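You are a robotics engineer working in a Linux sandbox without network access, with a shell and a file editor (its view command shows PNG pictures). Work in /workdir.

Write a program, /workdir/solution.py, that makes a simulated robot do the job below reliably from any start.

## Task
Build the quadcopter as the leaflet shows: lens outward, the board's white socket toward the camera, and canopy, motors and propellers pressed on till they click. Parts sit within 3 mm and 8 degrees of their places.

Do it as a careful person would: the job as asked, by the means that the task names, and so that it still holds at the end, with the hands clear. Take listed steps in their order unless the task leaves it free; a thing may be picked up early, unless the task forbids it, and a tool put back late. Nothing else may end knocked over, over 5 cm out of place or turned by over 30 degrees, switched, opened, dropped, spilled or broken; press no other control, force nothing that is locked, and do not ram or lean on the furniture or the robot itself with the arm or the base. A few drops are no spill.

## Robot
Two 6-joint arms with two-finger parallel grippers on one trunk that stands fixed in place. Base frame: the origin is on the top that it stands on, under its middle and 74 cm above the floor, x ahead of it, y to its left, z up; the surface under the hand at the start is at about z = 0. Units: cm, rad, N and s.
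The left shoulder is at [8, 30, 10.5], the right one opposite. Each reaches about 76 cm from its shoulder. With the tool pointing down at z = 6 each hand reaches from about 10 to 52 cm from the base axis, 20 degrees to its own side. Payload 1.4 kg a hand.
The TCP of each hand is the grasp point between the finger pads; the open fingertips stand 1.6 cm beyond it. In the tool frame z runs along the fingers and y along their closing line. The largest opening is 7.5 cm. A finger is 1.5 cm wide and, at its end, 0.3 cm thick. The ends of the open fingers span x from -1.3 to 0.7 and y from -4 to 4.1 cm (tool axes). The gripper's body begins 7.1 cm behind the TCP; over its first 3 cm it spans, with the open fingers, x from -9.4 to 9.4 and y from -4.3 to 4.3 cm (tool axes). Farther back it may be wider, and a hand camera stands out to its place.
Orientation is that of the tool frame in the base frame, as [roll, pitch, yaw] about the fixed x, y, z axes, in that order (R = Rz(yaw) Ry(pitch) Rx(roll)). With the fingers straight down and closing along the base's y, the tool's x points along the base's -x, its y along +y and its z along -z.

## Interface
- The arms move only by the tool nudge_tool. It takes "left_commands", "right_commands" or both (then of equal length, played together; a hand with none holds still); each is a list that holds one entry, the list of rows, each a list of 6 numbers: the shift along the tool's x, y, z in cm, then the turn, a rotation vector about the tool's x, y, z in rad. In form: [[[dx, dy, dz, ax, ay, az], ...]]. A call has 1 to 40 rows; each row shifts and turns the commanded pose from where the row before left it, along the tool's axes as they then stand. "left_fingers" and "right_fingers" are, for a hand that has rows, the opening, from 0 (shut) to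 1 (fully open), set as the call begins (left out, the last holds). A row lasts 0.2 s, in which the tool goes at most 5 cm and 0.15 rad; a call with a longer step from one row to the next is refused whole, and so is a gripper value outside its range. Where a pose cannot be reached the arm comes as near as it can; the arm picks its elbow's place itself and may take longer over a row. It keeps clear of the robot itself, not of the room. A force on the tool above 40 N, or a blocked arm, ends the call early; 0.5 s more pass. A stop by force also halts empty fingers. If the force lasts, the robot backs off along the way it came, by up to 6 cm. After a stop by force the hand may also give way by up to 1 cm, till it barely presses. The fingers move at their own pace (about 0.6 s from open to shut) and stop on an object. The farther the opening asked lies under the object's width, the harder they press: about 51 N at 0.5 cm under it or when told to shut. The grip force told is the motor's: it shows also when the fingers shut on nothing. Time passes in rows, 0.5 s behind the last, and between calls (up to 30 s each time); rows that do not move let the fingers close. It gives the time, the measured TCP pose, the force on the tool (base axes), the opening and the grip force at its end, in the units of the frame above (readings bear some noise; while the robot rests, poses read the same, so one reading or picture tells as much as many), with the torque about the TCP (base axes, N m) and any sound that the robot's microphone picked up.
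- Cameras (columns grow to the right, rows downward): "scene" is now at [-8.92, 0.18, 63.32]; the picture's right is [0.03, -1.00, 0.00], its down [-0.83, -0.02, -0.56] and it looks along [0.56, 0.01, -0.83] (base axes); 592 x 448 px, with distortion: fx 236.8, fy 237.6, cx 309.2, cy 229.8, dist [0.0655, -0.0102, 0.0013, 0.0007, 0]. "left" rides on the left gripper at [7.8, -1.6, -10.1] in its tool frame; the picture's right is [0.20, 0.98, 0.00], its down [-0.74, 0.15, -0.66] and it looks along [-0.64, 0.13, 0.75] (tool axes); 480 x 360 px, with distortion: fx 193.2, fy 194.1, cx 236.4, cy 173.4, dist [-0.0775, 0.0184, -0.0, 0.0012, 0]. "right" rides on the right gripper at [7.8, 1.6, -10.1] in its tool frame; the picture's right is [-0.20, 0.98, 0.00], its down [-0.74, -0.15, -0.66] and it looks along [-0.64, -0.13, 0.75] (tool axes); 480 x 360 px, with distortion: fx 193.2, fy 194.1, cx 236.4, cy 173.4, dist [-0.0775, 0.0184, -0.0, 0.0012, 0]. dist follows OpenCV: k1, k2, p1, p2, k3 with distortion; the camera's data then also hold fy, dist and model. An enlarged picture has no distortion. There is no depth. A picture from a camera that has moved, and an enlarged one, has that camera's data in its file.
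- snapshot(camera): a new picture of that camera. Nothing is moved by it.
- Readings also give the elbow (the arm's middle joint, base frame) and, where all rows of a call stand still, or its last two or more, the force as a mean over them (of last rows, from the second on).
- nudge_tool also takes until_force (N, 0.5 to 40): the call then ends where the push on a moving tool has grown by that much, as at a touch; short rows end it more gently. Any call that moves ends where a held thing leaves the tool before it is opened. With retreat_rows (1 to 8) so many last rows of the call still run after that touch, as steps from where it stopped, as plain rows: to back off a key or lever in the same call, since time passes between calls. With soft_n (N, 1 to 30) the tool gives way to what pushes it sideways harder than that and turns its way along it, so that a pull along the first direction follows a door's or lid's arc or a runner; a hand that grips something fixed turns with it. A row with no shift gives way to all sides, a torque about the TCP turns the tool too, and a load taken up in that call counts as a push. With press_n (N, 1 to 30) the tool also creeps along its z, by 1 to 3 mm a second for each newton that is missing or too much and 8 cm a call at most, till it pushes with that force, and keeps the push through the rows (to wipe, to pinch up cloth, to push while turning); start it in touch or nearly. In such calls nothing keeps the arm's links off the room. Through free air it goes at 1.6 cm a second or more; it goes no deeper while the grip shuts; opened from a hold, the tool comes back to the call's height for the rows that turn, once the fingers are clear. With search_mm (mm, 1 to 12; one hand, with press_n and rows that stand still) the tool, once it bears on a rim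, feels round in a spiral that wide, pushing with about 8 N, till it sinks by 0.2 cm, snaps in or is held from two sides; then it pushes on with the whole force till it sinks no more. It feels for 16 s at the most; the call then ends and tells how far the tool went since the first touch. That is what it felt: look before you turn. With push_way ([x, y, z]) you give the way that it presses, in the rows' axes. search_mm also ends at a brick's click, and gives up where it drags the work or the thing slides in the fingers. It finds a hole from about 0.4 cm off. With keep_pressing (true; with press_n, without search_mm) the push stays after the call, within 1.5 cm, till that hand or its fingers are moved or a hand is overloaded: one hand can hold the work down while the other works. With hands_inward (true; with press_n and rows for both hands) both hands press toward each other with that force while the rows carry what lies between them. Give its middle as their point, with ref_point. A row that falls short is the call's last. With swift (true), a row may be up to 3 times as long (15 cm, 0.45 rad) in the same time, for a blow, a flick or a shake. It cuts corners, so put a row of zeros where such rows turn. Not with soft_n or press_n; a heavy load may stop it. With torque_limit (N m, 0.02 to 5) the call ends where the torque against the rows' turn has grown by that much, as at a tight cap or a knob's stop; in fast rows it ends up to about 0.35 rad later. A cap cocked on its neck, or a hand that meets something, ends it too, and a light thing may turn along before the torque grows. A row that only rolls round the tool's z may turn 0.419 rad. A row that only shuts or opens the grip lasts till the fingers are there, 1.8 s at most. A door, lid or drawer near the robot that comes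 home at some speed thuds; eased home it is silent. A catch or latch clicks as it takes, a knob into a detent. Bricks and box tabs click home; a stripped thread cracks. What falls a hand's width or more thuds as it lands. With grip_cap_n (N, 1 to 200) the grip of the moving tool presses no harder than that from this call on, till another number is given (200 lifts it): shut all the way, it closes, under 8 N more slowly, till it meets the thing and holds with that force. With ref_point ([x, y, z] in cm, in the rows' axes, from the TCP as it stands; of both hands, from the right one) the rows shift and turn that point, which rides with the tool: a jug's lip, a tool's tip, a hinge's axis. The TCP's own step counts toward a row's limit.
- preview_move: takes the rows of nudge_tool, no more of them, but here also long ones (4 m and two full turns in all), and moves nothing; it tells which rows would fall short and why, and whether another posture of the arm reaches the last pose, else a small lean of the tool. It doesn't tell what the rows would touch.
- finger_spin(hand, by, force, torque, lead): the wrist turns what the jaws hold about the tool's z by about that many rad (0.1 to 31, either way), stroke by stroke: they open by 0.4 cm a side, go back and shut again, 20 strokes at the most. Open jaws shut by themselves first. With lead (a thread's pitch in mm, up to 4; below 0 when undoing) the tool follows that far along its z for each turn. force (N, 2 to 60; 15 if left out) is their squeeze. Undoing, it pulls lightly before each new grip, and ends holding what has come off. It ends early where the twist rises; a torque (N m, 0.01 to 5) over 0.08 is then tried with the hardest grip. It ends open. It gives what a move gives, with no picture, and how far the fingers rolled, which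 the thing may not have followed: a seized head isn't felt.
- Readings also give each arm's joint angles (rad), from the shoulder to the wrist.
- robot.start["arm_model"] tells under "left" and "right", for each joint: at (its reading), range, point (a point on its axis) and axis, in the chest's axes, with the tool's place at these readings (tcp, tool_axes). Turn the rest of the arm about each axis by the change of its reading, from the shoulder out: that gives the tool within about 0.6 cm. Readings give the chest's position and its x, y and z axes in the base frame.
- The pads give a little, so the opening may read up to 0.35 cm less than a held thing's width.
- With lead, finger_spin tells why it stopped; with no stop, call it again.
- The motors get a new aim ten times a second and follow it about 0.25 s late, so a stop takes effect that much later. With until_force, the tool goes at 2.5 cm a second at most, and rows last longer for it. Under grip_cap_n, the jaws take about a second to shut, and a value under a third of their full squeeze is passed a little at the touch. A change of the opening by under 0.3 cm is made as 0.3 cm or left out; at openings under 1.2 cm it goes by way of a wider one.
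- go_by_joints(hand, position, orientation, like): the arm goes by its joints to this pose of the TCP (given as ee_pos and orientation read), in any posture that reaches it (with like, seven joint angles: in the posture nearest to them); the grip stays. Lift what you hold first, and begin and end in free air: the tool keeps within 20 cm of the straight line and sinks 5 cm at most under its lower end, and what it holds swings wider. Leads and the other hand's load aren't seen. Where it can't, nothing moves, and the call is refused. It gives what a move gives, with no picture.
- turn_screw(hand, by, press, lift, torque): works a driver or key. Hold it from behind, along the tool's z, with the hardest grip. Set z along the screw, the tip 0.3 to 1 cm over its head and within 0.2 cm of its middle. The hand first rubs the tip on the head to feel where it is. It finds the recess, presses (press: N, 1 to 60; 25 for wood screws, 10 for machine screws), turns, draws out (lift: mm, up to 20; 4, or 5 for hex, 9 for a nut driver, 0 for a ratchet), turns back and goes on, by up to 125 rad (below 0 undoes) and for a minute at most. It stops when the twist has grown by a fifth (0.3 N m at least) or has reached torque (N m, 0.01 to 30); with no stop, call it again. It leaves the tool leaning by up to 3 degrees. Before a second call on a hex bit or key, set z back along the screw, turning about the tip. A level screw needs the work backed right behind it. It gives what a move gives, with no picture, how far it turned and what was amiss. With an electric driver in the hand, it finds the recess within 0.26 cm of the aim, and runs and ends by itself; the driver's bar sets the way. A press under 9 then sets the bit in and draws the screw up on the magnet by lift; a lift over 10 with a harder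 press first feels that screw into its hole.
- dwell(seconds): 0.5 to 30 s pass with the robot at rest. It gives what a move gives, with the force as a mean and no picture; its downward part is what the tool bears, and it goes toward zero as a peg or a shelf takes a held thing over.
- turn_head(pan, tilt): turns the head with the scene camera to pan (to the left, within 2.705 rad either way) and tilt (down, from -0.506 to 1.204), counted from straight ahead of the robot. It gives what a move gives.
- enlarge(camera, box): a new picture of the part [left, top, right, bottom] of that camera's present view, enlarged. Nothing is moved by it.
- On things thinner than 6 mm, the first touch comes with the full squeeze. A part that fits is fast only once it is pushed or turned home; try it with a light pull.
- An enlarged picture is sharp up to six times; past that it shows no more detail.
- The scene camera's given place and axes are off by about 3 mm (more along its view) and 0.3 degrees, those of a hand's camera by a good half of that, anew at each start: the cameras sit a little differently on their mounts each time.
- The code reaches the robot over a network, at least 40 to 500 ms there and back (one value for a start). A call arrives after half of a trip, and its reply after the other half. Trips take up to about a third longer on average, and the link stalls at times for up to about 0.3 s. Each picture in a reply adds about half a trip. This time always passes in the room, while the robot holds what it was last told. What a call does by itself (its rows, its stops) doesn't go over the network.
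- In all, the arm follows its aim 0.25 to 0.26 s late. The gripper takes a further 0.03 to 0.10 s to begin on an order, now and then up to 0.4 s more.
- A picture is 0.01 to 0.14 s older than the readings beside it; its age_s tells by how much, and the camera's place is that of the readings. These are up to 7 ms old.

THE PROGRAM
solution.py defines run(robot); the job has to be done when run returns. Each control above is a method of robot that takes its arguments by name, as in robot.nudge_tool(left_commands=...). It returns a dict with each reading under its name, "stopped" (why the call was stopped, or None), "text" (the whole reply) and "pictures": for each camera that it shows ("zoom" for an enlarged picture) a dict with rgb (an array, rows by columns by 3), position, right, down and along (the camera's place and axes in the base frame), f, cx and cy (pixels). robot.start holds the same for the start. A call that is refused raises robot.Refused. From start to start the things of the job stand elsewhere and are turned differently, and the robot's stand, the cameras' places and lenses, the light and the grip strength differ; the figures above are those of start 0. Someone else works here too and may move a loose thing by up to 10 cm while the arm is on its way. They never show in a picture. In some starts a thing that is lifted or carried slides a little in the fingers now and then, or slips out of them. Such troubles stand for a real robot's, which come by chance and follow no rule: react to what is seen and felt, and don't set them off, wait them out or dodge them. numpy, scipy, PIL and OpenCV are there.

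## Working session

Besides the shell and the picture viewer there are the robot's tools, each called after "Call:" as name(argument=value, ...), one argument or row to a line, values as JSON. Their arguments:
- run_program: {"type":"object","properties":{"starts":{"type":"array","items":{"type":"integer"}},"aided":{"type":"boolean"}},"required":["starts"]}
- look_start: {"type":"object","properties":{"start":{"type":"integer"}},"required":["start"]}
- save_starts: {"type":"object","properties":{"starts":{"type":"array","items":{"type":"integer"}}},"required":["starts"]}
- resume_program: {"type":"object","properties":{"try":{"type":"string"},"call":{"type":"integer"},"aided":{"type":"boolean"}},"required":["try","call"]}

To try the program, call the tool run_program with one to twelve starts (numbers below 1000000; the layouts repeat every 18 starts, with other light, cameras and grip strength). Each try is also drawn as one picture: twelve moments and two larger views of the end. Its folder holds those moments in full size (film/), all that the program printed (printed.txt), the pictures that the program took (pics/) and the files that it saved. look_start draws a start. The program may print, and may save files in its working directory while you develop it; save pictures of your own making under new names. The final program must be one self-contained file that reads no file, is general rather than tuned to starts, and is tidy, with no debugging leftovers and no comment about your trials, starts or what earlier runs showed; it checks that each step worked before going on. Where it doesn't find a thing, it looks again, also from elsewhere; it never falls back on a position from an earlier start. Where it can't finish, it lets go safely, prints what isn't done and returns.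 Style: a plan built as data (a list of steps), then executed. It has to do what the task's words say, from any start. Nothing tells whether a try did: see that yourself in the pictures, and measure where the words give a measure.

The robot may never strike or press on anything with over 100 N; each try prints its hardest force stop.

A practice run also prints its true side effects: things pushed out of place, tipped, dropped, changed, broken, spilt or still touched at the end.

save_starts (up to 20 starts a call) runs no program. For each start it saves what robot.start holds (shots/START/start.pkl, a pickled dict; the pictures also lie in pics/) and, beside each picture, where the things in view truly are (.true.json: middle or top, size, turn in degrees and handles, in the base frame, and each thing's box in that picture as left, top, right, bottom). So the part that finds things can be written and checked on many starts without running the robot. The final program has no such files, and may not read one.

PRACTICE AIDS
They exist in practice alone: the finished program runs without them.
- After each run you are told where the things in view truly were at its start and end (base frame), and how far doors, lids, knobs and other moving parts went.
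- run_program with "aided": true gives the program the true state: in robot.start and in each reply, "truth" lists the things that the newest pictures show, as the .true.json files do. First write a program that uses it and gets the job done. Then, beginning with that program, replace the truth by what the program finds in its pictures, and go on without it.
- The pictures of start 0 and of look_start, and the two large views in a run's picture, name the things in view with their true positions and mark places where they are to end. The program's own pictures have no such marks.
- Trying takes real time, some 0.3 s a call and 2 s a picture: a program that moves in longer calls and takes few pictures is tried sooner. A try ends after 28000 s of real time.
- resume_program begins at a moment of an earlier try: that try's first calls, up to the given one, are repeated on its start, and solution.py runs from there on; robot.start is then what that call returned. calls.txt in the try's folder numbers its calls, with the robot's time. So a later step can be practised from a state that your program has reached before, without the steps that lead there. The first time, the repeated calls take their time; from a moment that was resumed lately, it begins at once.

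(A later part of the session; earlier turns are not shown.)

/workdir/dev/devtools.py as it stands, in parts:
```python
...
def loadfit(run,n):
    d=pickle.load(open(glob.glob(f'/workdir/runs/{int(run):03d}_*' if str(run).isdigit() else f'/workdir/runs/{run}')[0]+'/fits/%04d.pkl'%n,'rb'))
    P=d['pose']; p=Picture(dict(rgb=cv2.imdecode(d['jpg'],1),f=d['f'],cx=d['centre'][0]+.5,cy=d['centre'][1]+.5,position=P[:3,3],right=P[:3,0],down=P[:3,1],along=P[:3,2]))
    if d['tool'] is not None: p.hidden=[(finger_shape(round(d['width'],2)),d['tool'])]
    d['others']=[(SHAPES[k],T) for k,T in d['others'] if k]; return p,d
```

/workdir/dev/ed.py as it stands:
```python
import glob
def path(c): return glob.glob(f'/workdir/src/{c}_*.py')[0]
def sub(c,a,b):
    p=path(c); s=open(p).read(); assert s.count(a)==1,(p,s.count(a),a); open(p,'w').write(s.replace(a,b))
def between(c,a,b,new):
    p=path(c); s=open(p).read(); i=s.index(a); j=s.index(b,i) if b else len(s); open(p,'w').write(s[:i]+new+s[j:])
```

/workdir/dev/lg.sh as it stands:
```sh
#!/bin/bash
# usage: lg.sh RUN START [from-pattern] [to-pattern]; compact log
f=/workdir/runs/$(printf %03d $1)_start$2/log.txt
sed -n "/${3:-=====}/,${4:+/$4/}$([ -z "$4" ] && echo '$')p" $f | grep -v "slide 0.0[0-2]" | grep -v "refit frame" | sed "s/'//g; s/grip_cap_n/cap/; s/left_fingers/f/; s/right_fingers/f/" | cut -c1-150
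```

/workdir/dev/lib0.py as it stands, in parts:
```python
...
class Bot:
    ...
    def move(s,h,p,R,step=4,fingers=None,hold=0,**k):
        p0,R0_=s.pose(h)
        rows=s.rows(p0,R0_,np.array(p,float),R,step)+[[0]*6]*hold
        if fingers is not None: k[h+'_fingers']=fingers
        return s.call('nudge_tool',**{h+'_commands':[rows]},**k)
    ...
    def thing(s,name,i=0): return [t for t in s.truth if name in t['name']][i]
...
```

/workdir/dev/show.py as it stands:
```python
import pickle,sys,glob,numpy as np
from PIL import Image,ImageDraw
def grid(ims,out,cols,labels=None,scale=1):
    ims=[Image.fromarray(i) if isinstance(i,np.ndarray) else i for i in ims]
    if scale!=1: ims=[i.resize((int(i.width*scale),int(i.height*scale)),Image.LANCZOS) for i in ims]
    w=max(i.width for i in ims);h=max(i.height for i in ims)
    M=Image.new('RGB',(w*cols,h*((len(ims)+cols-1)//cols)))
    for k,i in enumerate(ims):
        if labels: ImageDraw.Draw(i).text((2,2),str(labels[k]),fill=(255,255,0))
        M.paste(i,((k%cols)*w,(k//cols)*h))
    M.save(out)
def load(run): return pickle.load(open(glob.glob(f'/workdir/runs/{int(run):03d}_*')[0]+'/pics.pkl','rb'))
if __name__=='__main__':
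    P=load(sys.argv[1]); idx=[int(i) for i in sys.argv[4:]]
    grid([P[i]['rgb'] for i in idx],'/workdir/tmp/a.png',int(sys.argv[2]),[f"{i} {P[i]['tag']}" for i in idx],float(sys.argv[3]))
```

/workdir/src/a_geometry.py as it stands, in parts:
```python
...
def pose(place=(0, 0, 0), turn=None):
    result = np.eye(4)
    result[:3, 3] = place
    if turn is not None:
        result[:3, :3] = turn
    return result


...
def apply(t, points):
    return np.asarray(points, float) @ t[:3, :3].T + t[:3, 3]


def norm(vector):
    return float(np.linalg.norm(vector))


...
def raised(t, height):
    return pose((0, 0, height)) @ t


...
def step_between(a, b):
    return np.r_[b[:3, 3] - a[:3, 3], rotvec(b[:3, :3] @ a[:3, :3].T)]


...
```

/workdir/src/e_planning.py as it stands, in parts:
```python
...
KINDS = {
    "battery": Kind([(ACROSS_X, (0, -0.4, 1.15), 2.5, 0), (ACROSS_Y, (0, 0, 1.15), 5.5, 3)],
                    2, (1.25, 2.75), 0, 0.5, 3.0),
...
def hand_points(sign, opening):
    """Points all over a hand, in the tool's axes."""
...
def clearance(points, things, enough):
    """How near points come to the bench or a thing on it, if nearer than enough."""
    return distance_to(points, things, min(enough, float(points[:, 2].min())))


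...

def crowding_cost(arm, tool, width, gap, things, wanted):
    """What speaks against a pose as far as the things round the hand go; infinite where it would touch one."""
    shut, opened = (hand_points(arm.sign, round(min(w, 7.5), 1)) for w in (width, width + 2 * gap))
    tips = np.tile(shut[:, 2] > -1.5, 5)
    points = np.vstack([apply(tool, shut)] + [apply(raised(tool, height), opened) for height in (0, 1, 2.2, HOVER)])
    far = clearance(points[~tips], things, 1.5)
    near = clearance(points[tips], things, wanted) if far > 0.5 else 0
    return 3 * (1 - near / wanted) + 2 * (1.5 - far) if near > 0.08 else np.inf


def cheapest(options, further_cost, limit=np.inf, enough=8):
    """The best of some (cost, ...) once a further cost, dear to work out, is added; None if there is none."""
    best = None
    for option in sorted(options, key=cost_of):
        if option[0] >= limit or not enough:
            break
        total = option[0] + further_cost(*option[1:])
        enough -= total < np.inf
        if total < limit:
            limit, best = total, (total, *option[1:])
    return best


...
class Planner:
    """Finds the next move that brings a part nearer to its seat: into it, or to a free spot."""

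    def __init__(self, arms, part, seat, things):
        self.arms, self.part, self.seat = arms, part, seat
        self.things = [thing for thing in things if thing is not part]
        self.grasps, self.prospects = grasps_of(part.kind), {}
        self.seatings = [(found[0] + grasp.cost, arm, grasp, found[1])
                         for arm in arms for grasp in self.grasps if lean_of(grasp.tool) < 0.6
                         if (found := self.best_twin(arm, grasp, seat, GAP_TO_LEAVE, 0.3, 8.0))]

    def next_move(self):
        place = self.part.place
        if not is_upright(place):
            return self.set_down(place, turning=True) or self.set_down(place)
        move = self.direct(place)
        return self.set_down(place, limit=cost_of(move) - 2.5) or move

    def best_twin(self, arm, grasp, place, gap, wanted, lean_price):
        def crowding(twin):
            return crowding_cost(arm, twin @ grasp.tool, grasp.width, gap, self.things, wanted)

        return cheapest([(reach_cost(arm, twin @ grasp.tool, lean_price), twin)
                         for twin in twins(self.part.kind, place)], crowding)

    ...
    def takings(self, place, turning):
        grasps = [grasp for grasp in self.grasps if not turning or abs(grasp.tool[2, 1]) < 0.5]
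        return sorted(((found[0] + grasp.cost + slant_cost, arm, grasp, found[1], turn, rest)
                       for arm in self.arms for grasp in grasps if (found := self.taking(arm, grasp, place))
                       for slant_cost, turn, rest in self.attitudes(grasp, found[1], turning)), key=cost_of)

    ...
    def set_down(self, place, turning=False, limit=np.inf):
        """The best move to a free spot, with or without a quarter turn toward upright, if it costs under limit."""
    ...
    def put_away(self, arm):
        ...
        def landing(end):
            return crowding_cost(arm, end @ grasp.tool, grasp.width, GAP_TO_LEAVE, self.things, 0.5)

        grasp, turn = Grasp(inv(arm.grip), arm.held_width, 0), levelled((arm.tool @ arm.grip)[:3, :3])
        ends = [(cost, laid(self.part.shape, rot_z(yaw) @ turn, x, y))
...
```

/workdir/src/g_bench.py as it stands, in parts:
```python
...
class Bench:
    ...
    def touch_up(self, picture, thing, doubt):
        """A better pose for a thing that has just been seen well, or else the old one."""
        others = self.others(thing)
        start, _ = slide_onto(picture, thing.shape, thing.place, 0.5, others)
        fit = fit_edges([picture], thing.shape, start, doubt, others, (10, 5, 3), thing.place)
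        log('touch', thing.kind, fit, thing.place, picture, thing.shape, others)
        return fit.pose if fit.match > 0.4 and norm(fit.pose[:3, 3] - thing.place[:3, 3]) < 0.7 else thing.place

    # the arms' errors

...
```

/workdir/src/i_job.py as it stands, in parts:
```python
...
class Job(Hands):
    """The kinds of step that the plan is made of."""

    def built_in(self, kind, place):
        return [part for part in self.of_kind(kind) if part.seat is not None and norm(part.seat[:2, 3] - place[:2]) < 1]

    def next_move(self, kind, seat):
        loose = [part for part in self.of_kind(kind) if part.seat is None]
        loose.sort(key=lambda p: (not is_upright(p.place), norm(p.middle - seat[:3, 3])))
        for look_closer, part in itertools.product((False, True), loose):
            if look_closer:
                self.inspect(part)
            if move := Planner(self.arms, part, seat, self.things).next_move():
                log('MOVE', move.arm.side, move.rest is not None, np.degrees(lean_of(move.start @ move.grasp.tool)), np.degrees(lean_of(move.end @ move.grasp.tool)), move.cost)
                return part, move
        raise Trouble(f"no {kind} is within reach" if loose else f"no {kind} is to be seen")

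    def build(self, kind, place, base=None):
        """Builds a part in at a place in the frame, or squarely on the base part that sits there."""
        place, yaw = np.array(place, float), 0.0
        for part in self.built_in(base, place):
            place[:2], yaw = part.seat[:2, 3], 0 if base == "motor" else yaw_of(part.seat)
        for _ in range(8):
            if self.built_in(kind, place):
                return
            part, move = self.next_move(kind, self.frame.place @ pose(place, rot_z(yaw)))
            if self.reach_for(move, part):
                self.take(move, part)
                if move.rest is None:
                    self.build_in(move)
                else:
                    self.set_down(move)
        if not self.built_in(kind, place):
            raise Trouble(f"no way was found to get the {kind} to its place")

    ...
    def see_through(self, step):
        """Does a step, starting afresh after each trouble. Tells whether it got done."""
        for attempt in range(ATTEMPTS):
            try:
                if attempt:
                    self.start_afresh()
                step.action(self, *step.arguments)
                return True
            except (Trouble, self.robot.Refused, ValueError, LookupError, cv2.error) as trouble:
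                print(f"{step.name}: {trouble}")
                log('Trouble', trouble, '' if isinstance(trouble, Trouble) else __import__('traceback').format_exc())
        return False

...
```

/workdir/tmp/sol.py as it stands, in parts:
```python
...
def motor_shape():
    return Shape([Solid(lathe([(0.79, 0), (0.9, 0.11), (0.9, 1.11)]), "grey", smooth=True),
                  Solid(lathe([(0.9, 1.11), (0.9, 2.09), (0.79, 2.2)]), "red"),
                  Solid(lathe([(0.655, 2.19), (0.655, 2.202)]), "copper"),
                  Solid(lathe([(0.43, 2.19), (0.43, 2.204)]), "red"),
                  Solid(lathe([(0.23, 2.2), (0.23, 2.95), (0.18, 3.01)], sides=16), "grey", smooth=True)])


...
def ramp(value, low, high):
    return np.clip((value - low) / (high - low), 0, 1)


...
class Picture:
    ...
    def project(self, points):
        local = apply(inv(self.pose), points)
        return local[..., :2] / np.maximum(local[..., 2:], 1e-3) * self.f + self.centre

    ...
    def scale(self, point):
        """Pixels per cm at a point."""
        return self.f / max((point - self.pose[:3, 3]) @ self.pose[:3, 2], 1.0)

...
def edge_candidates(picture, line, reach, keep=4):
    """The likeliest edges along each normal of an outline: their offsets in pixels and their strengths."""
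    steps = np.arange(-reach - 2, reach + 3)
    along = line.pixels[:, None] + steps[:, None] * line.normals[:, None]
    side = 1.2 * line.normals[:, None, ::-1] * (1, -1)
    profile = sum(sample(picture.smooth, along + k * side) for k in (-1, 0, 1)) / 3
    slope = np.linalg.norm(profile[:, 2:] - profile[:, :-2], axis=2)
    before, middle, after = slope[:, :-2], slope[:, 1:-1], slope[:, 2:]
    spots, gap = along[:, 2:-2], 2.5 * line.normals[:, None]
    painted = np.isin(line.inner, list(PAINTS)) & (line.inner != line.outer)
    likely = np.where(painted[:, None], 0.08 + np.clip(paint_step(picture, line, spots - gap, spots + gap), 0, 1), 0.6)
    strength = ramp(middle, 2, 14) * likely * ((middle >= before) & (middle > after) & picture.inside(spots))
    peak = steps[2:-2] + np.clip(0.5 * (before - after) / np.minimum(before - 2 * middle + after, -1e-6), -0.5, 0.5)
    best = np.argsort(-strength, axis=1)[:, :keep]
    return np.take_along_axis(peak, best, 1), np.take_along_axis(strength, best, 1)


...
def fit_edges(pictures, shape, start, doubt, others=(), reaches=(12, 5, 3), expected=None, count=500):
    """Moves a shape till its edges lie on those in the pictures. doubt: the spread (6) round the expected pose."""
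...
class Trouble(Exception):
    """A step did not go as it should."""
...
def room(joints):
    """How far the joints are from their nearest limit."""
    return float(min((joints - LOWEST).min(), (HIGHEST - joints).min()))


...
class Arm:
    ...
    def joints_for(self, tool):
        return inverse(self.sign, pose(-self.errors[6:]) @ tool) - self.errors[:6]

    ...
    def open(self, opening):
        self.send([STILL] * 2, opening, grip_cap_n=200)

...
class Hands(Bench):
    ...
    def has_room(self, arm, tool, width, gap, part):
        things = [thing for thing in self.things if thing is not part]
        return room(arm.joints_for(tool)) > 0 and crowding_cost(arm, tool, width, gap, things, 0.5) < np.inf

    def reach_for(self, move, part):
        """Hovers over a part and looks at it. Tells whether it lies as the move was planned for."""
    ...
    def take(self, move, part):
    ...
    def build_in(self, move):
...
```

```bash
cd /workdir; cat > dev/rematch.py <<'E'
import sys,re; sys.path.insert(0,'/workdir/dev')
from devtools import *
from collections import defaultdict
cv2.setNumThreads(1)
res=defaultdict(list); rng=np.random.default_rng(0)
for f in sorted(glob.glob(f'/workdir/runs/{int(sys.argv[1]):03d}_*/log.txt')):
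    for n,tag,kind,m in re.findall(r'#(\d+) (\w+) (\w+) m([\d.]+)',open(f).read()):
        if kind not in sys.argv[2].split() or tag not in('load','touch','refit','find'): continue
        p,d=loadfit(f.split('/')[-2],int(n)); sh=SHAPES[kind]
        a=fit_edges([p],sh,d['fit'],np.array([.1,.1,.1,.01,.01,.01]),d['others'],(5,3))
        ang=rng.uniform(0,7); sft=(p.pose[:3,0]*np.cos(ang)+p.pose[:3,1]*np.sin(ang))*0.25
        b=fit_edges([p],sh,pose(sft)@d['fit'],np.array([.001]*6),d['others'],(3,))
        res[kind,tag].append((a.match,b.match,norm(p.project(apply(a.pose,sh.middle))-p.project(apply(d['fit'],sh.middle)))/p.scale(d['fit'][:3,3])))
for k,v in sorted(res.items()):
    v=np.array(v); print(k,len(v),'right',np.percentile(v[:,0],[0,10,50]).round(2),'wrong',np.percentile(v[:,1],[50,90,100]).round(2),'moved',np.percentile(v[:,2],[50,100]))
E
export OMP_NUM_THREADS=1 OPENBLAS_NUM_THREADS=1; python3 dev/rematch.py 23 "motor camera"
python3 - <<'E'
import sys; sys.path.insert(0,'dev')
from ed import *
sub('b','''(0.655, 2.202)]), "copper"),''','''(0.655, 2.202)]), "copper", faint=True),''')
sub('b','''(0.43, 2.204)]), "red"),''','''(0.43, 2.204)]), "red", faint=True),''')
sub('c','''    strength = ramp(middle, 2, 14) * likely *''','''    dimness = np.clip(np.sqrt(60 / (profile[:, 2:-2].mean(2) + 8)), 1, 2)
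    strength = ramp(middle * dimness, 2, 14) * likely *''')
E
python3 dev/rematch.py 23 "motor camera battery board canopy orange blue"
```

```text
('camera', 'load') 24 right [0.49 0.55 0.71] wrong [0.05 0.21 0.27] moved [0.002 0.026]
('camera', 'refit') 6 right [0.89 0.9  0.97] wrong [0.04 0.17 0.25] moved [0.001 0.009]
('camera', 'touch') 9 right [0.76 0.8  0.85] wrong [0.06 0.13 0.15] moved [0.    0.002]
('motor', 'load') 95 right [0.34 0.38 0.54] wrong [0.11 0.18 0.22] moved [0.001 0.022]
('motor', 'refit') 24 right [0.56 0.56 0.67] wrong [0.12 0.13 0.15] moved [0.001 0.005]
('motor', 'touch') 64 right [0.43 0.48 0.62] wrong [0.08 0.13 0.2 ] moved [0.001 0.006]
('battery', 'load') 35 right [0.64 0.7  0.9 ] wrong [0.07 0.31 0.5 ] moved [0.003 0.015]
('battery', 'refit') 6 right [0.83 0.84 0.91] wrong [0.04 0.28 0.48] moved [0.002 0.011]
('battery', 'touch') 24 right [0.8  0.86 0.92] wrong [0.03 0.4  0.41] moved [0.001 0.007]
('blue', 'load') 28 right [0.83 0.85 0.91] wrong [0.07 0.19 0.41] moved [0.001 0.004]
('blue', 'refit') 10 right [0.93 0.93 0.96] wrong [0.08 0.13 0.4 ] moved [0.001 0.017]
('blue', 'touch') 14 right [0.   0.24 0.88] wrong [0.07 0.12 0.15] moved [0.001 0.016]
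('board', 'load') 16 right [0.64 0.67 0.84] wrong [0.09 0.21 0.28] moved [0.001 0.002]
('board', 'refit') 6 right [0.78 0.78 0.84] wrong [0.1  0.23 0.25] moved [0.002 0.007]
('board', 'touch') 6 right [0.76 0.77 0.85] wrong [0.06 0.16 0.19] moved [0.    0.001]
('camera', 'load') 24 right [0.54 0.58 0.73] wrong [0.07 0.11 0.26] moved [0.002 0.026]
('camera', 'refit') 6 right [0.9  0.9  0.97] wrong [0.03 0.11 0.19] moved [0.001 0.009]
('camera', 'touch') 9 right [0.76 0.8  0.86] wrong [0.05 0.14 0.14] moved [0.    0.002]
('canopy', 'load') 18 right [0.72 0.75 0.94] wrong [0.06 0.23 0.55] moved [0.    0.001]
('canopy', 'refit') 6 right [0.92 0.92 0.92] wrong [0.04 0.1  0.14] moved [0.001 0.004]
('canopy', 'touch') 10 right [0.77 0.82 0.88] wrong [0.05 0.2  0.23] moved [0. 0.]
('motor', 'load') 95 right [0.42 0.56 0.66] wrong [0.11 0.19 0.21] moved [0.002 0.033]
('motor', 'refit') 24 right [0.63 0.65 0.68] wrong [0.11 0.12 0.13] moved [0.002 0.007]
('motor', 'touch') 64 right [0.53 0.57 0.67] wrong [0.08 0.12 0.27] moved [0.002 0.007]
('orange', 'load') 30 right [0.86 0.87 0.91] wrong [0.06 0.32 0.47] moved [0.001 0.017]
('orange', 'refit') 12 right [0.93 0.94 0.98] wrong [0.06 0.1  0.35] moved [0.001 0.004]
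('orange', 'touch') 13 right [0.83 0.85 0.93] wrong [0.05 0.23 0.3 ] moved [0.001 0.003]
```

```bash
cd /workdir; python3 - <<'E'
import sys; sys.path.insert(0,'dev')
from ed import *
between('e','def crowding_cost','def cheapest','''def crowding_cost(arm, tool, width, gap, things, wanted, least=0.1):
    """What speaks against a pose as far as the things round the hand go; infinite where one is nearer than least."""
    shut, opened = (hand_points(arm.sign, round(min(w, 7.5), 1)) for w in (width, width + 2 * gap))
    tips = np.tile(shut[:, 2] > -1.5, 5)
    points = np.vstack([apply(tool, shut)] + [apply(raised(tool, height), opened) for height in (0, 1, 2.2, HOVER)])
    far = clearance(points[~tips], things, 1.5)
    near = clearance(points[tips], things, wanted) if far > 0.3 + 2 * least else -np.inf
    return 3 * (1 - near / wanted) + 2 * (1.5 - far) if near > least else np.inf


''')
sub('e','(ACROSS_Y, (0, 0, 1.15), 5.5, 3)]','(ACROSS_Y, (0, 0, 1.3), 5.5, 3)]')
sub('e','''    def __init__(self, arms, part, seat, things):
        self.arms, self.part, self.seat = arms, part, seat
''','''    def __init__(self, arms, part, seat, things, failed=()):
        self.arms, self.part, self.seat, self.failed = arms, part, seat, failed
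''')
sub('e','''        self.seatings = [(found[0] + grasp.cost, arm, grasp, found[1])
''','''        self.seatings = [(found[0] + self.grasp_cost(arm, grasp), arm, grasp, found[1])
''')
sub('e','''    def best_twin(self''','''    def grasp_cost(self, arm, grasp):
        """A grasp costs more the more it is like those that have failed."""
        gaps = [norm(step_between(move.grasp.tool, grasp.tool)[3:]) for move in self.failed if move.arm is arm]
        return grasp.cost + sum(0.5 + 1.5 * np.exp(-(gap / 0.2) ** 2) for gap in gaps)

    def best_twin(self''')
sub('e','''(found[0] + grasp.cost + slant_cost, arm''','''(found[0] + self.grasp_cost(arm, grasp) + slant_cost, arm''')
sub('e','''            return crowding_cost(arm, end @ grasp.tool, grasp.width, GAP_TO_LEAVE, self.things, 0.5)

        grasp, turn''','''            return crowding_cost(arm, end @ grasp.tool, grasp.width, GAP_TO_LEAVE, self.things, 0.5, -0.5)

        grasp, turn''')
sub('h','''        return room(arm.joints_for(tool)) > 0 and crowding_cost(arm, tool, width, gap, things, 0.5) < np.inf
''','''        log('room', room(arm.joints_for(tool)), crowding_cost(arm, tool, width, gap, things, 0.5, -0.05))
        return room(arm.joints_for(tool)) > -0.01 and crowding_cost(arm, tool, width, gap, things, 0.5, -0.05) < np.inf
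''')
sub('g','''        log('touch', thing.kind, fit, thing.place, picture, thing.shape, others)
''','''        log('touch', thing.kind, fit, thing.place, picture, thing.shape, others)
        if fit.match < 0.25:
            raise Trouble(f"the {thing.kind} is no longer where it was")
''')
sub('i','''            if move := Planner(self.arms, part, seat, self.things).next_move():''','''            if move := Planner(self.arms, part, seat, self.things, self.failed).next_move():''')
sub('i','''            if self.reach_for(move, part):
                self.take(move, part)
                if move.rest is None:
                    self.build_in(move)
                else:
                    self.set_down(move)
''','''            self.failed.append(move)
            if self.reach_for(move, part):
                self.take(move, part)
                if move.rest is None:
                    self.build_in(move)
                else:
                    self.set_down(move)
                self.failed.pop()
''')
sub('i','''        for attempt in range(ATTEMPTS):''','''        self.failed = []
        for attempt in range(ATTEMPTS):''')
sub('i','''    """The kinds of step that the plan is made of."""
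''','''    """The kinds of step that the plan is made of."""

    def __init__(self, robot, stock):
        super().__init__(robot, stock)
        self.failed = []  # the moves of the present step that did not come off
''')
E
export OMP_NUM_THREADS=1 OPENBLAS_NUM_THREADS=1; time python3 dev/plan_test.py | grep -o "^[0-9]* \|[a-z]* NONE([^)]*)\|bat [^;]*\|\[1[2-9]\]\|\[2[0-9]\]" | tr '\n' ' '
```

```text
0  bat L0/0[5] ora NONE(45,3) 1  bat L6/6[1] 2  bat L6/6[1] 3  bat L6/6[1] 4  bat L6/6[2] ora NONE(23,-47) 5  bat L6/6[2] 6  bat L6/6[1] 7  bat L6/6[2] 8  bat L12/12[3] 9  bat L6/6[1] [13] 10  bat L6/6[1] 11  bat L6/6[1] [12] 12  bat L6/6[2] 13  bat L6/6[1] 14  bat R6/6[1] 15  bat L6/6[2] 16  bat L6/6[2] 17  bat L6/6[1] 
real	1m50.700s
user	3m38.343s
sys	0m0.097s
```

Call:
run_program(
  starts=[54,41,42,43,44,45,46,47],
)

```text
start 54: the program ran to its end; ended at 713 s after 645 calls; force stops 0; side effects: none; picture: runs/024_start54/film.png
truly, at the start (base frame, cm): quadcopter frame middle [31.3, 10.9, 2.0], turned -85.0 degrees; flight battery middle [20.2, 25.4, 0.8], turned 55.0 degrees; flight board middle [30.6, 27.8, 1.9], turned -68.0 degrees; quadcopter motor middle [17.7, 3.0, 0.9], turned -11.0 degrees; quadcopter motor middle [38.2, 44.3, 0.9], turned -13.0 degrees; quadcopter motor middle [42.3, 33.1, 0.9], turned -11.0 degrees; quadcopter motor middle [16.8, 17.7, 0.9], turned 158.0 degrees; orange propeller middle [29.3, -3.1, 0.6], turned -118.0 degrees; blue propeller middle [14.1, -6.6, 0.6], turned -10.0 degrees; orange propeller middle [44.9, 2.2, 0.6], turned 130.0 degrees; blue propeller middle [33.7, -29.1, 1.5], turned -109.0 degrees; white canopy middle [46.5, 13.1, 1.3], turned -85.0 degrees; board rest middle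 [30.6, 27.8, 0.7], turned -68.0 degrees; propeller board middle [33.0, -19.6, 0.8], turned -120.0 degrees; quadcopter leaflet middle [61.8, 6.7, 13.3], turned -89.0 degrees
truly, at the end (base frame, cm): quadcopter frame middle [31.3, 11.0, 2.0], turned -86.0 degrees; flight battery middle [31.3, 11.0, 2.4], turned 94.0 degrees; flight board middle [31.3, 11.0, 4.1], turned -86.0 degrees; flight camera middle [26.2, 10.7, 2.8], turned -86.0 degrees; quadcopter motor middle [25.6, 4.4, 3.1], turned -150.0 degrees; quadcopter motor middle [37.0, 17.7, 3.1], turned -27.0 degrees; quadcopter motor middle [38.0, 5.3, 3.1], turned 43.0 degrees; quadcopter motor middle [24.7, 16.7, 3.1], turned 48.0 degrees; orange propeller middle [24.7, 16.7, 4.4], turned -86.0 degrees; blue propeller middle [25.6, 4.4, 4.4], turned -86.0 degrees; orange propeller middle [38.0, 5.3, 4.4], turned 94.0 degrees; blue propeller middle [37.0, 17.7, 4.4], turned -86.0 degrees; white canopy middle [31.3, 11.0, 4.5], turned -86.0 degrees; board rest middle [30.6, 27.8, 0.7], turned -68.0 degrees; propeller board middle [33.0, -19.6, 0.8], turned -120.0 degrees
battery into its tray: the battery does not sit right
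front right motor: the fingers did not close on the motor
front right motor: the fingers did not close on the motor
The quadcopter is built.
calls 645 clock 711.5 wall 1395 cpu 81

start 41: the program ran to its end; ended at 636 s after 527 calls; force stops 0; side effects: none; picture: runs/024_start41/film.png
truly, at the start (base frame, cm): quadcopter frame middle [27.8, 1.4, 2.0], turned 99.0 degrees; flight battery middle [43.3, 25.0, 0.8], turned -83.0 degrees; flight board middle [44.4, 16.3, 1.9], turned -97.0 degrees; flight camera middle [44.9, 7.9, 1.2], turned 23.0 degrees; quadcopter motor middle [41.7, -7.0, 0.9], turned 3.0 degrees; quadcopter motor middle [51.4, 34.0, 0.9], turned 148.0 degrees; quadcopter motor middle [23.0, 14.4, 0.9], turned -145.0 degrees; quadcopter motor middle [31.7, 20.4, 0.9], turned 2.0 degrees; orange propeller middle [39.1, 1.3, 0.6], turned 89.0 degrees; blue propeller middle [20.2, -13.7, 0.6], turned -178.0 degrees; orange propeller middle [41.3, -18.1, 1.5], turned 105.0 degrees; blue propeller middle [16.2, -21.3, 0.6], turned -41.0 degrees; white canopy middle [45.7, 0.4, 1.3], turned 71.0 degrees; propeller board middle [40.7, -26.5, 0.8], turned -75.0 degrees; board rest middle [44.4, 16.3, 0.7], turned -97.0 degrees; quadcopter leaflet middle [60.9, 0.0, 13.3], turned -90.0 degrees
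truly, at the end (base frame, cm): quadcopter frame middle [28.0, 1.3, 2.0], turned 100.0 degrees; flight battery middle [28.0, 1.3, 2.4], turned -79.0 degrees; flight board middle [28.0, 1.3, 4.1], turned 100.0 degrees; flight camera middle [33.2, 2.2, 2.8], turned 100.0 degrees; quadcopter motor middle [35.2, -3.7, 3.1], turned -166.0 degrees; quadcopter motor middle [23.0, -5.8, 3.1], turned 50.0 degrees; quadcopter motor middle [33.1, 8.5, 3.1], turned -15.0 degrees; quadcopter motor middle [20.8, 6.4, 3.1], turned 17.0 degrees; orange propeller middle [35.2, -3.7, 4.4], turned 100.0 degrees; blue propeller middle [33.1, 8.5, 4.4], turned -80.0 degrees; orange propeller middle [20.8, 6.4, 4.4], turned 100.0 degrees; blue propeller middle [23.0, -5.8, 4.4], turned 100.0 degrees; white canopy middle [28.0, 1.3, 4.5], turned 10.0 degrees; propeller board middle [40.7, -26.5, 0.8], turned -75.0 degrees; board rest middle [44.4, 16.3, 0.7], turned -97.0 degrees
rear left propeller: the right arm was stopped: stopped in row 5 (right hand): the held thing left the tool; the commanded pose is now the measured one
The quadcopter is built.
calls 527 clock 634.0 wall 1238 cpu 53

start 42: the program ran to its end; ended at 734 s after 691 calls; force stops 0; side effects: none; picture: runs/024_start42/film.png
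truly, at the start (base frame, cm): quadcopter frame middle [26.7, -2.4, 2.0], turned -93.0 degrees; flight battery middle [33.3, 20.3, 0.8], turned 169.0 degrees; flight board middle [40.2, 23.3, 1.9], turned -96.0 degrees; flight camera middle [30.9, 35.2, 1.2], turned -56.0 degrees; quadcopter motor middle [30.9, 26.2, 0.9], turned 24.0 degrees; quadcopter motor middle [22.4, 19.1, 0.9], turned 49.0 degrees; quadcopter motor middle [15.7, 10.2, 0.9], turned 93.0 degrees; quadcopter motor middle [50.3, 24.1, 0.9], turned -45.0 degrees; orange propeller middle [43.3, 7.5, 0.6], turned -113.0 degrees; blue propeller middle [53.7, -30.2, 0.6], turned 43.0 degrees; orange propeller middle [15.4, -22.7, 0.6], turned 173.0 degrees; blue propeller middle [41.9, -6.0, 0.6], turned -180.0 degrees; white canopy middle [23.2, -35.6, 1.3], turned 14.0 degrees; board rest middle [40.2, 23.3, 0.7], turned -96.0 degrees; propeller board middle [34.8, -24.5, 0.8], turned -90.0 degrees; quadcopter leaflet middle [60.4, -0.6, 13.3], turned -93.0 degrees
truly, at the end (base frame, cm): quadcopter frame middle [26.7, -2.8, 2.0], turned -94.0 degrees; flight battery middle [26.7, -2.7, 2.4], turned -94.0 degrees; flight board middle [26.7, -2.7, 4.1], turned -95.0 degrees; flight camera middle [21.5, -2.4, 2.8], turned -95.0 degrees; quadcopter motor middle [32.4, -9.4, 3.1], turned 160.0 degrees; quadcopter motor middle [20.0, -8.4, 3.1], turned -26.0 degrees; quadcopter motor middle [21.0, 3.9, 3.1], turned -27.0 degrees; quadcopter motor middle [33.4, 2.9, 3.1], turned -7.0 degrees; orange propeller middle [21.0, 3.9, 4.4], turned 86.0 degrees; blue propeller middle [33.4, 2.9, 4.4], turned 85.0 degrees; orange propeller middle [32.4, -9.4, 4.4], turned -94.0 degrees; blue propeller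 middle [20.0, -8.4, 4.4], turned -95.0 degrees; white canopy middle [26.7, -2.8, 4.5], turned 85.0 degrees; propeller board middle [34.8, -24.5, 0.8], turned -90.0 degrees; board rest middle [40.2, 23.3, 0.7], turned -96.0 degrees
check the whole, hands clear: a loose orange lies on the bench
check the whole, hands clear: a loose orange lies on the bench
check the whole, hands clear: a loose orange lies on the bench
check the whole, hands clear: a loose orange lies on the bench
check the whole, hands clear: a loose orange lies on the bench
check the whole, hands clear: a loose orange lies on the bench
check the whole, hands clear: a loose orange lies on the bench
check the whole, hands clear: a loose orange lies on the bench
Not done: check the whole, hands clear
calls 691 clock 658.2 wall 1557 cpu 105

start 43: the program ran to its end; ended at 534 s after 430 calls; force stops 0; side effects: none; picture: runs/024_start43/film.png
truly, at the start (base frame, cm): quadcopter frame middle [14.3, -0.1, 2.0], turned -82.0 degrees; flight battery middle [39.7, 6.5, 0.8], turned 44.0 degrees; flight board middle [30.8, 5.0, 1.9], turned -96.0 degrees; flight camera middle [25.4, 38.1, 1.2], turned 39.0 degrees; quadcopter motor middle [41.4, 16.9, 0.9], turned 89.0 degrees; quadcopter motor middle [21.2, 13.7, 0.9], turned -65.0 degrees; quadcopter motor middle [48.1, 27.9, 0.9], turned -92.0 degrees; quadcopter motor middle [14.7, 19.9, 0.9], turned 101.0 degrees; orange propeller middle [28.8, 17.8, 0.6], turned 37.0 degrees; blue propeller middle [22.9, -36.0, 0.6], turned -14.0 degrees; orange propeller middle [30.1, -26.8, 1.5], turned 15.0 degrees; blue propeller middle [21.1, -14.3, 0.6], turned -106.0 degrees; white canopy middle [45.9, -1.2, 1.3], turned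 -81.0 degrees; propeller board middle [34.8, -24.5, 0.8], turned -90.0 degrees; board rest middle [30.8, 5.0, 0.7], turned -96.0 degrees; quadcopter leaflet middle [61.5, 1.8, 13.3], turned -91.0 degrees
truly, at the end (base frame, cm): quadcopter frame middle [14.3, 0.0, 2.0], turned -82.0 degrees; flight battery middle [14.2, 0.0, 2.4], turned -82.0 degrees; flight camera middle [20.6, -7.9, 1.1], turned -132.0 degrees; quadcopter motor middle [41.4, 16.9, 0.9], turned 89.0 degrees; quadcopter motor middle [21.2, 13.7, 0.9], turned -65.0 degrees; quadcopter motor middle [48.1, 27.9, 0.9], turned -92.0 degrees; quadcopter motor middle [14.7, 19.9, 0.9], turned 101.0 degrees; orange propeller middle [28.8, 17.8, 0.6], turned 37.0 degrees; blue propeller middle [22.9, -36.0, 0.6], turned -14.0 degrees; orange propeller middle [30.1, -26.8, 1.5], turned 15.0 degrees; blue propeller middle [21.1, -14.3, 0.6], turned -106.0 degrees; white canopy middle [14.3, 0.0, 4.5], turned 7.0 degrees; propeller board middle [34.8, -24.5, 0.8], turned -90.0 degrees; board rest middle [30.8, 5.0, 0.7], turned -96.0 degrees
camera into its pocket, lens outward: the camera has shifted in the fingers
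camera into its pocket, lens outward: the camera has shifted in the fingers
camera into its pocket, lens outward: the camera has shifted in the fingers
camera into its pocket, lens outward: the camera has shifted in the fingers
camera into its pocket, lens outward: the camera has shifted in the fingers
camera into its pocket, lens outward: the camera has shifted in the fingers
camera into its pocket, lens outward: the camera has shifted in the fingers
camera into its pocket, lens outward: the camera is not where it was
Not done: camera into its pocket, lens outward; front right motor; front left motor; rear left motor; rear right motor; front right propeller; front left propeller; rear left propeller; rear right propeller; check the whole, hands clear
calls 430 clock 533.6 wall 992 cpu 77

start 44: the program ran to its end; ended at 818 s after 607 calls; force stops 0; side effects: none; picture: runs/024_start44/film.png
truly, at the start (base frame, cm): quadcopter frame middle [40.7, -3.1, 2.0], turned -79.0 degrees; flight battery middle [19.3, 17.4, 0.8], turned -58.0 degrees; flight board middle [35.7, 11.2, 1.9], turned -102.0 degrees; flight camera middle [28.7, 27.2, 1.2], turned 121.0 degrees; quadcopter motor middle [23.2, 32.4, 0.9], turned 47.0 degrees; quadcopter motor middle [49.5, 21.9, 0.9], turned -134.0 degrees; quadcopter motor middle [26.4, 2.0, 0.9], turned 41.0 degrees; quadcopter motor middle [23.2, -5.4, 0.9], turned 11.0 degrees; orange propeller middle [49.3, -34.9, 0.6], turned 135.0 degrees; blue propeller middle [18.9, 8.0, 0.6], turned -54.0 degrees; orange propeller middle [13.9, -7.4, 0.6], turned 25.0 degrees; blue propeller middle [29.2, -38.9, 0.6], turned 139.0 degrees; white canopy middle [45.4, -23.9, 1.3], turned -27.0 degrees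; propeller board middle [34.8, -24.5, 0.8], turned -90.0 degrees; board rest middle [35.7, 11.2, 0.7], turned -102.0 degrees; quadcopter leaflet middle [61.1, -3.1, 13.3], turned -90.0 degrees
truly, at the end (base frame, cm): quadcopter frame middle [41.0, -2.5, 2.0], turned -77.0 degrees; flight battery middle [40.9, -2.5, 2.4], turned -77.0 degrees; flight board middle [40.9, -2.5, 4.1], turned -77.0 degrees; flight camera middle [35.9, -3.7, 2.8], turned -77.0 degrees; quadcopter motor middle [45.6, 4.9, 3.1], turned 118.0 degrees; quadcopter motor middle [48.4, -7.2, 3.1], turned 101.0 degrees; quadcopter motor middle [36.3, -9.9, 3.1], turned -166.0 degrees; orange propeller middle [48.4, -7.2, 4.4], turned -77.0 degrees; blue propeller middle [36.3, -9.9, 4.4], turned -77.0 degrees; orange propeller middle [33.6, 2.2, 4.4], turned 103.0 degrees; blue propeller middle [45.6, 4.9, 4.4], turned -77.0 degrees; white canopy middle [41.0, -2.5, 4.5], turned -77.0 degrees; propeller board middle [34.8, -24.5, 0.8], turned -90.0 degrees; board rest middle [35.7, 11.2, 0.7], turned -102.0 degrees
rear left motor: the frame is not where it should be
rear left motor: the motor is not where it was
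rear right propeller: the blue does not click
The quadcopter is built.
calls 607 clock 815.7 wall 1722 cpu 60

start 45: the program ran to its end; ended at 1035 s after 731 calls; force stops 1, the hardest at 40 N; side effects: none; picture: runs/024_start45/film.png
truly, at the start (base frame, cm): quadcopter frame middle [17.1, 1.7, 2.0], turned -93.0 degrees; flight battery middle [30.1, 33.4, 0.8], turned 117.0 degrees; flight board middle [35.1, 16.6, 1.9], turned -60.0 degrees; flight camera middle [40.3, 24.8, 1.2], turned 50.0 degrees; quadcopter motor middle [30.1, 2.3, 0.9], turned -177.0 degrees; quadcopter motor middle [17.5, 12.8, 0.9], turned -59.0 degrees; quadcopter motor middle [30.3, -4.0, 0.9], turned -124.0 degrees; quadcopter motor middle [5.8, 10.4, 0.9], turned -67.0 degrees; orange propeller middle [38.3, -28.0, 0.6], turned 141.0 degrees; blue propeller middle [-0.5, -19.6, 0.6], turned -135.0 degrees; orange propeller middle [12.7, -21.7, 0.6], turned 91.0 degrees; blue propeller middle [24.4, -27.1, 1.5], turned 161.0 degrees; white canopy middle [35.4, -12.8, 1.3], turned -88.0 degrees; board rest middle [35.1, 16.6, 0.7], turned -60.0 degrees; propeller board middle [25.3, -25.6, 0.8], turned -88.0 degrees; quadcopter leaflet middle [50.9, 0.0, 13.3], turned -90.0 degrees
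truly, at the end (base frame, cm): quadcopter frame middle [17.2, 1.7, 2.0], turned -93.0 degrees; flight battery middle [17.2, 1.7, 2.4], turned 87.0 degrees; flight board middle [17.2, 1.7, 4.1], turned -93.0 degrees; flight camera middle [12.0, 2.0, 2.8], turned -93.0 degrees; quadcopter motor middle [23.7, 7.6, 3.1], turned 64.0 degrees; quadcopter motor middle [23.0, -4.8, 3.1], turned 160.0 degrees; quadcopter motor middle [11.3, 8.3, 3.1], turned -68.0 degrees; orange propeller middle [11.3, 8.3, 4.4], turned -93.0 degrees; blue propeller middle [10.6, -4.1, 4.4], turned 87.0 degrees; orange propeller middle [12.7, -21.7, 0.6], turned 91.0 degrees; blue propeller middle [24.4, -27.1, 1.5], turned 161.0 degrees; white canopy middle [17.2, 1.7, 4.5], turned -3.0 degrees; propeller board middle [25.3, -25.6, 0.8], turned -88.0 degrees; board rest middle [35.1, 16.6, 0.7], turned -60.0 degrees
camera into its pocket, lens outward: the camera has shifted in the fingers
front left motor: there is no free way for the left arm
front left propeller: the fingers did not close on the blue
front left propeller: the fingers did not close on the blue
front left propeller: the fingers did not close on the blue
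front left propeller: the fingers did not close on the blue
front left propeller: the fingers did not close on the blue
front left propeller: the fingers did not close on the blue
front left propeller: the fingers did not close on the blue
rear left propeller: the orange is not where it was
rear left propeller: the orange is not where it was
rear left propeller: the orange is not where it was
rear left propeller: the orange is not where it was
rear left propeller: the orange is not where it was
rear left propeller: the orange is not where it was
rear left propeller: the orange is not where it was
rear left propeller: the orange is not where it was
Not done: rear left propeller; rear right propeller; check the whole, hands clear
calls 731 clock 1034.9 wall 1973 cpu 117

start 46: the program ran to its end; ended at 689 s after 524 calls; force stops 0; side effects: none; picture: runs/024_start46/film.png
truly, at the start (base frame, cm): quadcopter frame middle [15.3, -3.4, 2.0], turned -1.0 degrees; flight battery middle [35.9, 28.8, 0.8], turned -34.0 degrees; flight board middle [40.1, 8.1, 1.9], turned -94.0 degrees; flight camera middle [34.4, -5.8, 1.2], turned -121.0 degrees; quadcopter motor middle [46.6, -23.6, 0.9], turned -145.0 degrees; quadcopter motor middle [29.3, -6.7, 0.9], turned 25.0 degrees; quadcopter motor middle [21.7, 9.2, 0.9], turned -98.0 degrees; quadcopter motor middle [44.3, -6.1, 0.9], turned 19.0 degrees; orange propeller middle [54.4, -35.7, 0.6], turned 20.0 degrees; blue propeller middle [14.5, -46.8, 0.6], turned 17.0 degrees; orange propeller middle [20.4, -18.4, 0.6], turned 171.0 degrees; blue propeller middle [44.1, -34.5, 0.6], turned -104.0 degrees; white canopy middle [40.9, -16.6, 1.3], turned 155.0 degrees; propeller board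 middle [34.8, -34.5, 0.8], turned -90.0 degrees; board rest middle [40.1, 8.1, 0.7], turned -94.0 degrees; quadcopter leaflet middle [61.5, -7.8, 13.3], turned -92.0 degrees
truly, at the end (base frame, cm): quadcopter frame middle [15.2, -3.1, 2.0], turned 1.0 degrees; flight battery middle [15.2, -3.0, 2.4], turned -179.0 degrees; flight board middle [15.3, -3.1, 4.1], turned 1.0 degrees; flight camera middle [15.3, -8.3, 2.8], turned 1.0 degrees; orange propeller middle [21.3, 3.2, 4.4], turned 1.0 degrees; blue propeller middle [8.9, 3.0, 4.4], turned 178.0 degrees; orange propeller middle [9.1, -9.4, 4.4], turned -179.0 degrees; blue propeller middle [21.5, -9.2, 4.4], turned 1.0 degrees; white canopy middle [15.2, -3.1, 4.5], turned -179.0 degrees; propeller board middle [34.8, -34.5, 0.8], turned -90.0 degrees; board rest middle [40.1, 8.1, 0.7], turned -94.0 degrees; scrap tray middle [18.8, 56.5, 1.1], turned -90.0 degrees
The quadcopter is built.
calls 524 clock 687.3 wall 1368 cpu 63

start 47: the program ran to its end; ended at 456 s after 412 calls; force stops 0; side effects: quad motor0 is still touched; picture: runs/024_start47/film.png
truly, at the start (base frame, cm): quadcopter frame middle [16.7, 2.6, 2.0], turned 81.0 degrees; flight battery middle [27.6, 20.5, 0.8], turned 106.0 degrees; flight board middle [39.2, 24.1, 1.9], turned -99.0 degrees; flight camera middle [17.4, 15.6, 1.2], turned -130.0 degrees; quadcopter motor middle [24.9, 31.3, 0.9], turned 29.0 degrees; quadcopter motor middle [12.0, 16.6, 0.9], turned -60.0 degrees; quadcopter motor middle [41.9, 15.0, 0.9], turned 63.0 degrees; orange propeller middle [19.8, -11.8, 0.6], turned -112.0 degrees; blue propeller middle [43.4, -27.9, 0.6], turned 95.0 degrees; orange propeller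 middle [36.7, 2.6, 0.6], turned 142.0 degrees; blue propeller middle [24.1, -37.4, 0.6], turned 12.0 degrees; white canopy middle [12.4, -16.0, 1.3], turned -86.0 degrees; board rest middle [39.2, 24.1, 0.7], turned -99.0 degrees; propeller board middle [29.8, -19.5, 0.8], turned -90.0 degrees; quadcopter leaflet middle [55.9, 5.0, 13.3], turned -90.0 degrees
truly, at the end (base frame, cm): quadcopter frame middle [17.0, 2.2, 2.0], turned 83.0 degrees; flight battery middle [17.0, 2.2, 2.4], turned 83.0 degrees; flight board middle [17.0, 2.2, 4.1], turned 83.0 degrees; flight camera middle [22.1, 1.6, 2.8], turned 83.0 degrees; quadcopter motor middle [26.6, -30.0, 30.7], turned -83.0 degrees; quadcopter motor middle [22.3, -4.7, 3.1], turned -16.0 degrees; quadcopter motor middle [24.0, 43.9, 0.9], turned -50.0 degrees; quadcopter motor middle [23.9, 7.6, 3.1], turned -61.0 degrees; orange propeller middle [19.8, -11.8, 0.6], turned -112.0 degrees; blue propeller middle [43.4, -27.9, 0.6], turned 95.0 degrees; orange propeller middle [36.7, 2.6, 0.6], turned 142.0 degrees; blue propeller middle [24.1, -37.4, 0.6], turned 12.0 degrees; white canopy middle [17.0, 2.2, 4.5], turned 82.0 degrees; propeller board middle [29.8, -19.5, 0.8], turned -90.0 degrees; board rest middle [39.2, 24.1, 0.7], turned -99.0 degrees
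canopy over the board: the fingers did not close on the canopy
rear left motor: the motor is not where it was
rear left motor: the motor is not where it was
rear left motor: the right arm was stopped: stopped in row 3 (right hand): the force on the tool changed by as much as was asked (hand on the robot's body); the commanded pose now lies on the row's line, as far along as the tool got
rear left motor: there is no free spot for the motor
rear left motor: there is no free spot for the motor
rear left motor: there is no free spot for the motor
rear left motor: there is no free spot for the motor
rear left motor: there is no free spot for the motor
while clearing away: there is no free spot for the motor
Not done: rear left motor; rear right motor; front right propeller; front left propeller; rear left propeller; rear right propeller; check the whole, hands clear
calls 412 clock 456.1 wall 930 cpu 59
```

```bash
cd /workdir; sort -k2 -n tmp/mem.txt | tail -1; python3 dev/stat.py 24 | sed 's/ T([^)]*)/ T/g' | cut -c1-420; dev/lg.sh 24 43 "camera into" "Trouble" | cut -c1-130
```

```text
13:25:23 1922 17 1.61
41 L5 4: blocked1 | 6: blocked1 | 8: search1 low#102:recognise-motor-0.52 | 9: low#123:recognise-motor-0.52 | 10: search1 low#146:recognise-motor-0.53 | 11: low#167:recognise-motor-0.53 | 12: blocked1 | 14: T: held t) | 15: blocked2
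42 L6 4: blocked3 | 7: S[-0.2, -0.06, 0.16, -0.34, 2.17, -0.31] low#76:load-camera-0.58 | 8: low#93:recognise-motor-0.51 | 9: low#117:recognise-motor-0.52 | 10: search1 low#142:load-motor-0.12 | 11: search1 low#168:recognise-motor-0.52 | 12: blocked2 | 14: blocked1 | 16: T T T T T T T T
43 L7 4: blocked2 | 7: search9 T T T T T T T T low#115:load-camera-0.21
44 L8 4: blocked3 | 8: low#95:recognise-motor-0.51 | 9: low#116:recognise-motor-0.52 | 10: T T low#147:recognise-motor-0.00 | 11: low#177:recognise-motor-0.47 | 13: blocked1 | 14: blocked7 | 15: blocked2 T
45 L9 7: blocked2 search4 T low#71:load-camera-0.15 | 8: low#110:recognise-motor-0.51 | 9: T low#132:recognise-motor-0.53 | 10: low#158:recognise-motor-0.51 | 11: low#181:recognise-motor-0.58 | 13: T T T T T T T | 14: T T T T T T T T low#285:recognise-orange-0.29
46 L10 7: blocked4 search4 S[-0.03, -0.17, 0.16, -2.45, 0.6, -0.32] low#70:load-camera-0.37 | 8: low#94:recognise-motor-0.59 | 9: search1 low#122:recognise-motor-0.56 | 10: low#151:recognise-motor-0.57 | 13: S[-0.13, 0.07, 0.41, -2.28, -0.72, -0.7] | 14: low#221:touch-orange-0.59 | 15: blocked1 S[0.01, -0.03, -0.03, -0.28, -0.23, -3.06]
47 L11 4: blocked3 | 6: blocked1 T | 7: blocked4 low#78:touch-camera-0.51 | 8: blocked1 search1 low#110:recognise-motor-0.52 | 9: blocked1 low#138:recognise-motor-0.52 | 10: T T T: force ) T T T T T low#155:recognise-motor-0.00
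54 L0 4: blocked3 search1 T S[0.0, 0.1, 0.0, 4.55, 0.31, 0.05] | 6: blocked1 | 7: blocked2 low#86:touch-camera-0.48 | 8: T T low#126:recognise-motor-0.54 | 9: low#147:recognise-motor-0.53 | 10: low#176:recognise-motor-0.56 | 11: low#206:recognise-motor-0.59 | 14: S[0.02, 0.01, -0.16, 1.12, 0.47, -0.05] | 15: blocked1
===== camera into its pocket, lens outward step 7 call 119 wall 301
MOVE left False 24.00 24.74 4.58
120 t160 R14  -> [25.61 -30.15 32.98] F1 1 -1 w5.72 g0  
121 t163 L10 {f: 0.47} -> [24.68 38.75 7.19] F-1 -1 -0 w3.52 g0  
guess camera 0.98 0.96 1.00 [24.37 38.48 -0.30] yaw39 tilt2
guess camera 0.77 0.64 0.91 [24.39 38.49 2.15] yaw-141 tilt179
guess camera 0.51 0.64 0.39 [24.44 38.42 -0.36] yaw116 tilt1
guess camera 0.42 0.36 0.48 [26.67 38.24 -0.39] yaw145 tilt90
guess camera 0.45 0.49 0.42 [23.00 39.87 2.09] yaw42 tilt90
guess camera 0.33 0.29 0.36 [24.99 36.39 -0.61] yaw22 tilt89
  #67 recognise camera m0.98 n0 [-0.36 0.45 -0.30] [0.55 1.47 -2.58]
room 0.57 0.00
123 t166 L3  -> [24.87 39.17 3.78] F-0 -0 1 w3.52 g0  
  #68 touch camera m0.85 n380 [0.03 -0.05 -0.03] [-0.12 0.22 -0.41]
miss [-0.07 0.01 -0.87] [0.28 0.42 -0.32]
125 t167 L1  -> [24.88 39.08 2.83] F-1 0 -0 w3.52 g0  
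  #69 touch camera m0.89 n291 [0.06 -0.09 -0.02] [0.01 -0.25 0.05]
miss [-0.01 0.01 0.05] [0.04 -0.47 0.31]
127 t170 L5 {cap: 35, f: 0.0} -> [24.94 39.18 2.82] F-0 0 0 w1.82 g31  
128 t171 L3  -> [24.65 39.24 6.79] F1 0 -1 w1.82 g31  
  #70 load camera m0.86 n256 [-0.06 0.08 0.03] [-0.62 0.11 -0.49]
grip [0.02 0.02 -0.11 0.00 -0.01 0.00]
130 t177 L25  -> [9.56 -1.22 8.83] F-0 1 1 w1.82 g31  
  #71 load camera m0.26 n259 [0.10 0.02 0.06] [0.03 -0.44 -0.02]
  #72 search camera m0.26 n259 [0.10 0.02 0.06] [0.03 -0.44 -0.02]
Trouble the camera has shifted in the fingers 
```

```bash
cd /workdir; python3 - <<'E'
import sys; sys.path.insert(0,'dev')
from show import grid
from PIL import Image
L=[(43,70),(43,71),(43,115),(45,71),(46,70),(42,142),(47,78),(54,86)]
grid([Image.open(f'runs/024_start{s}/fits/{n:04d}.jpg') for s,n in L],'tmp/a.png',4,[f'{s} #{n}' for s,n in L],0.65)
E
```

```text
(no output)
```

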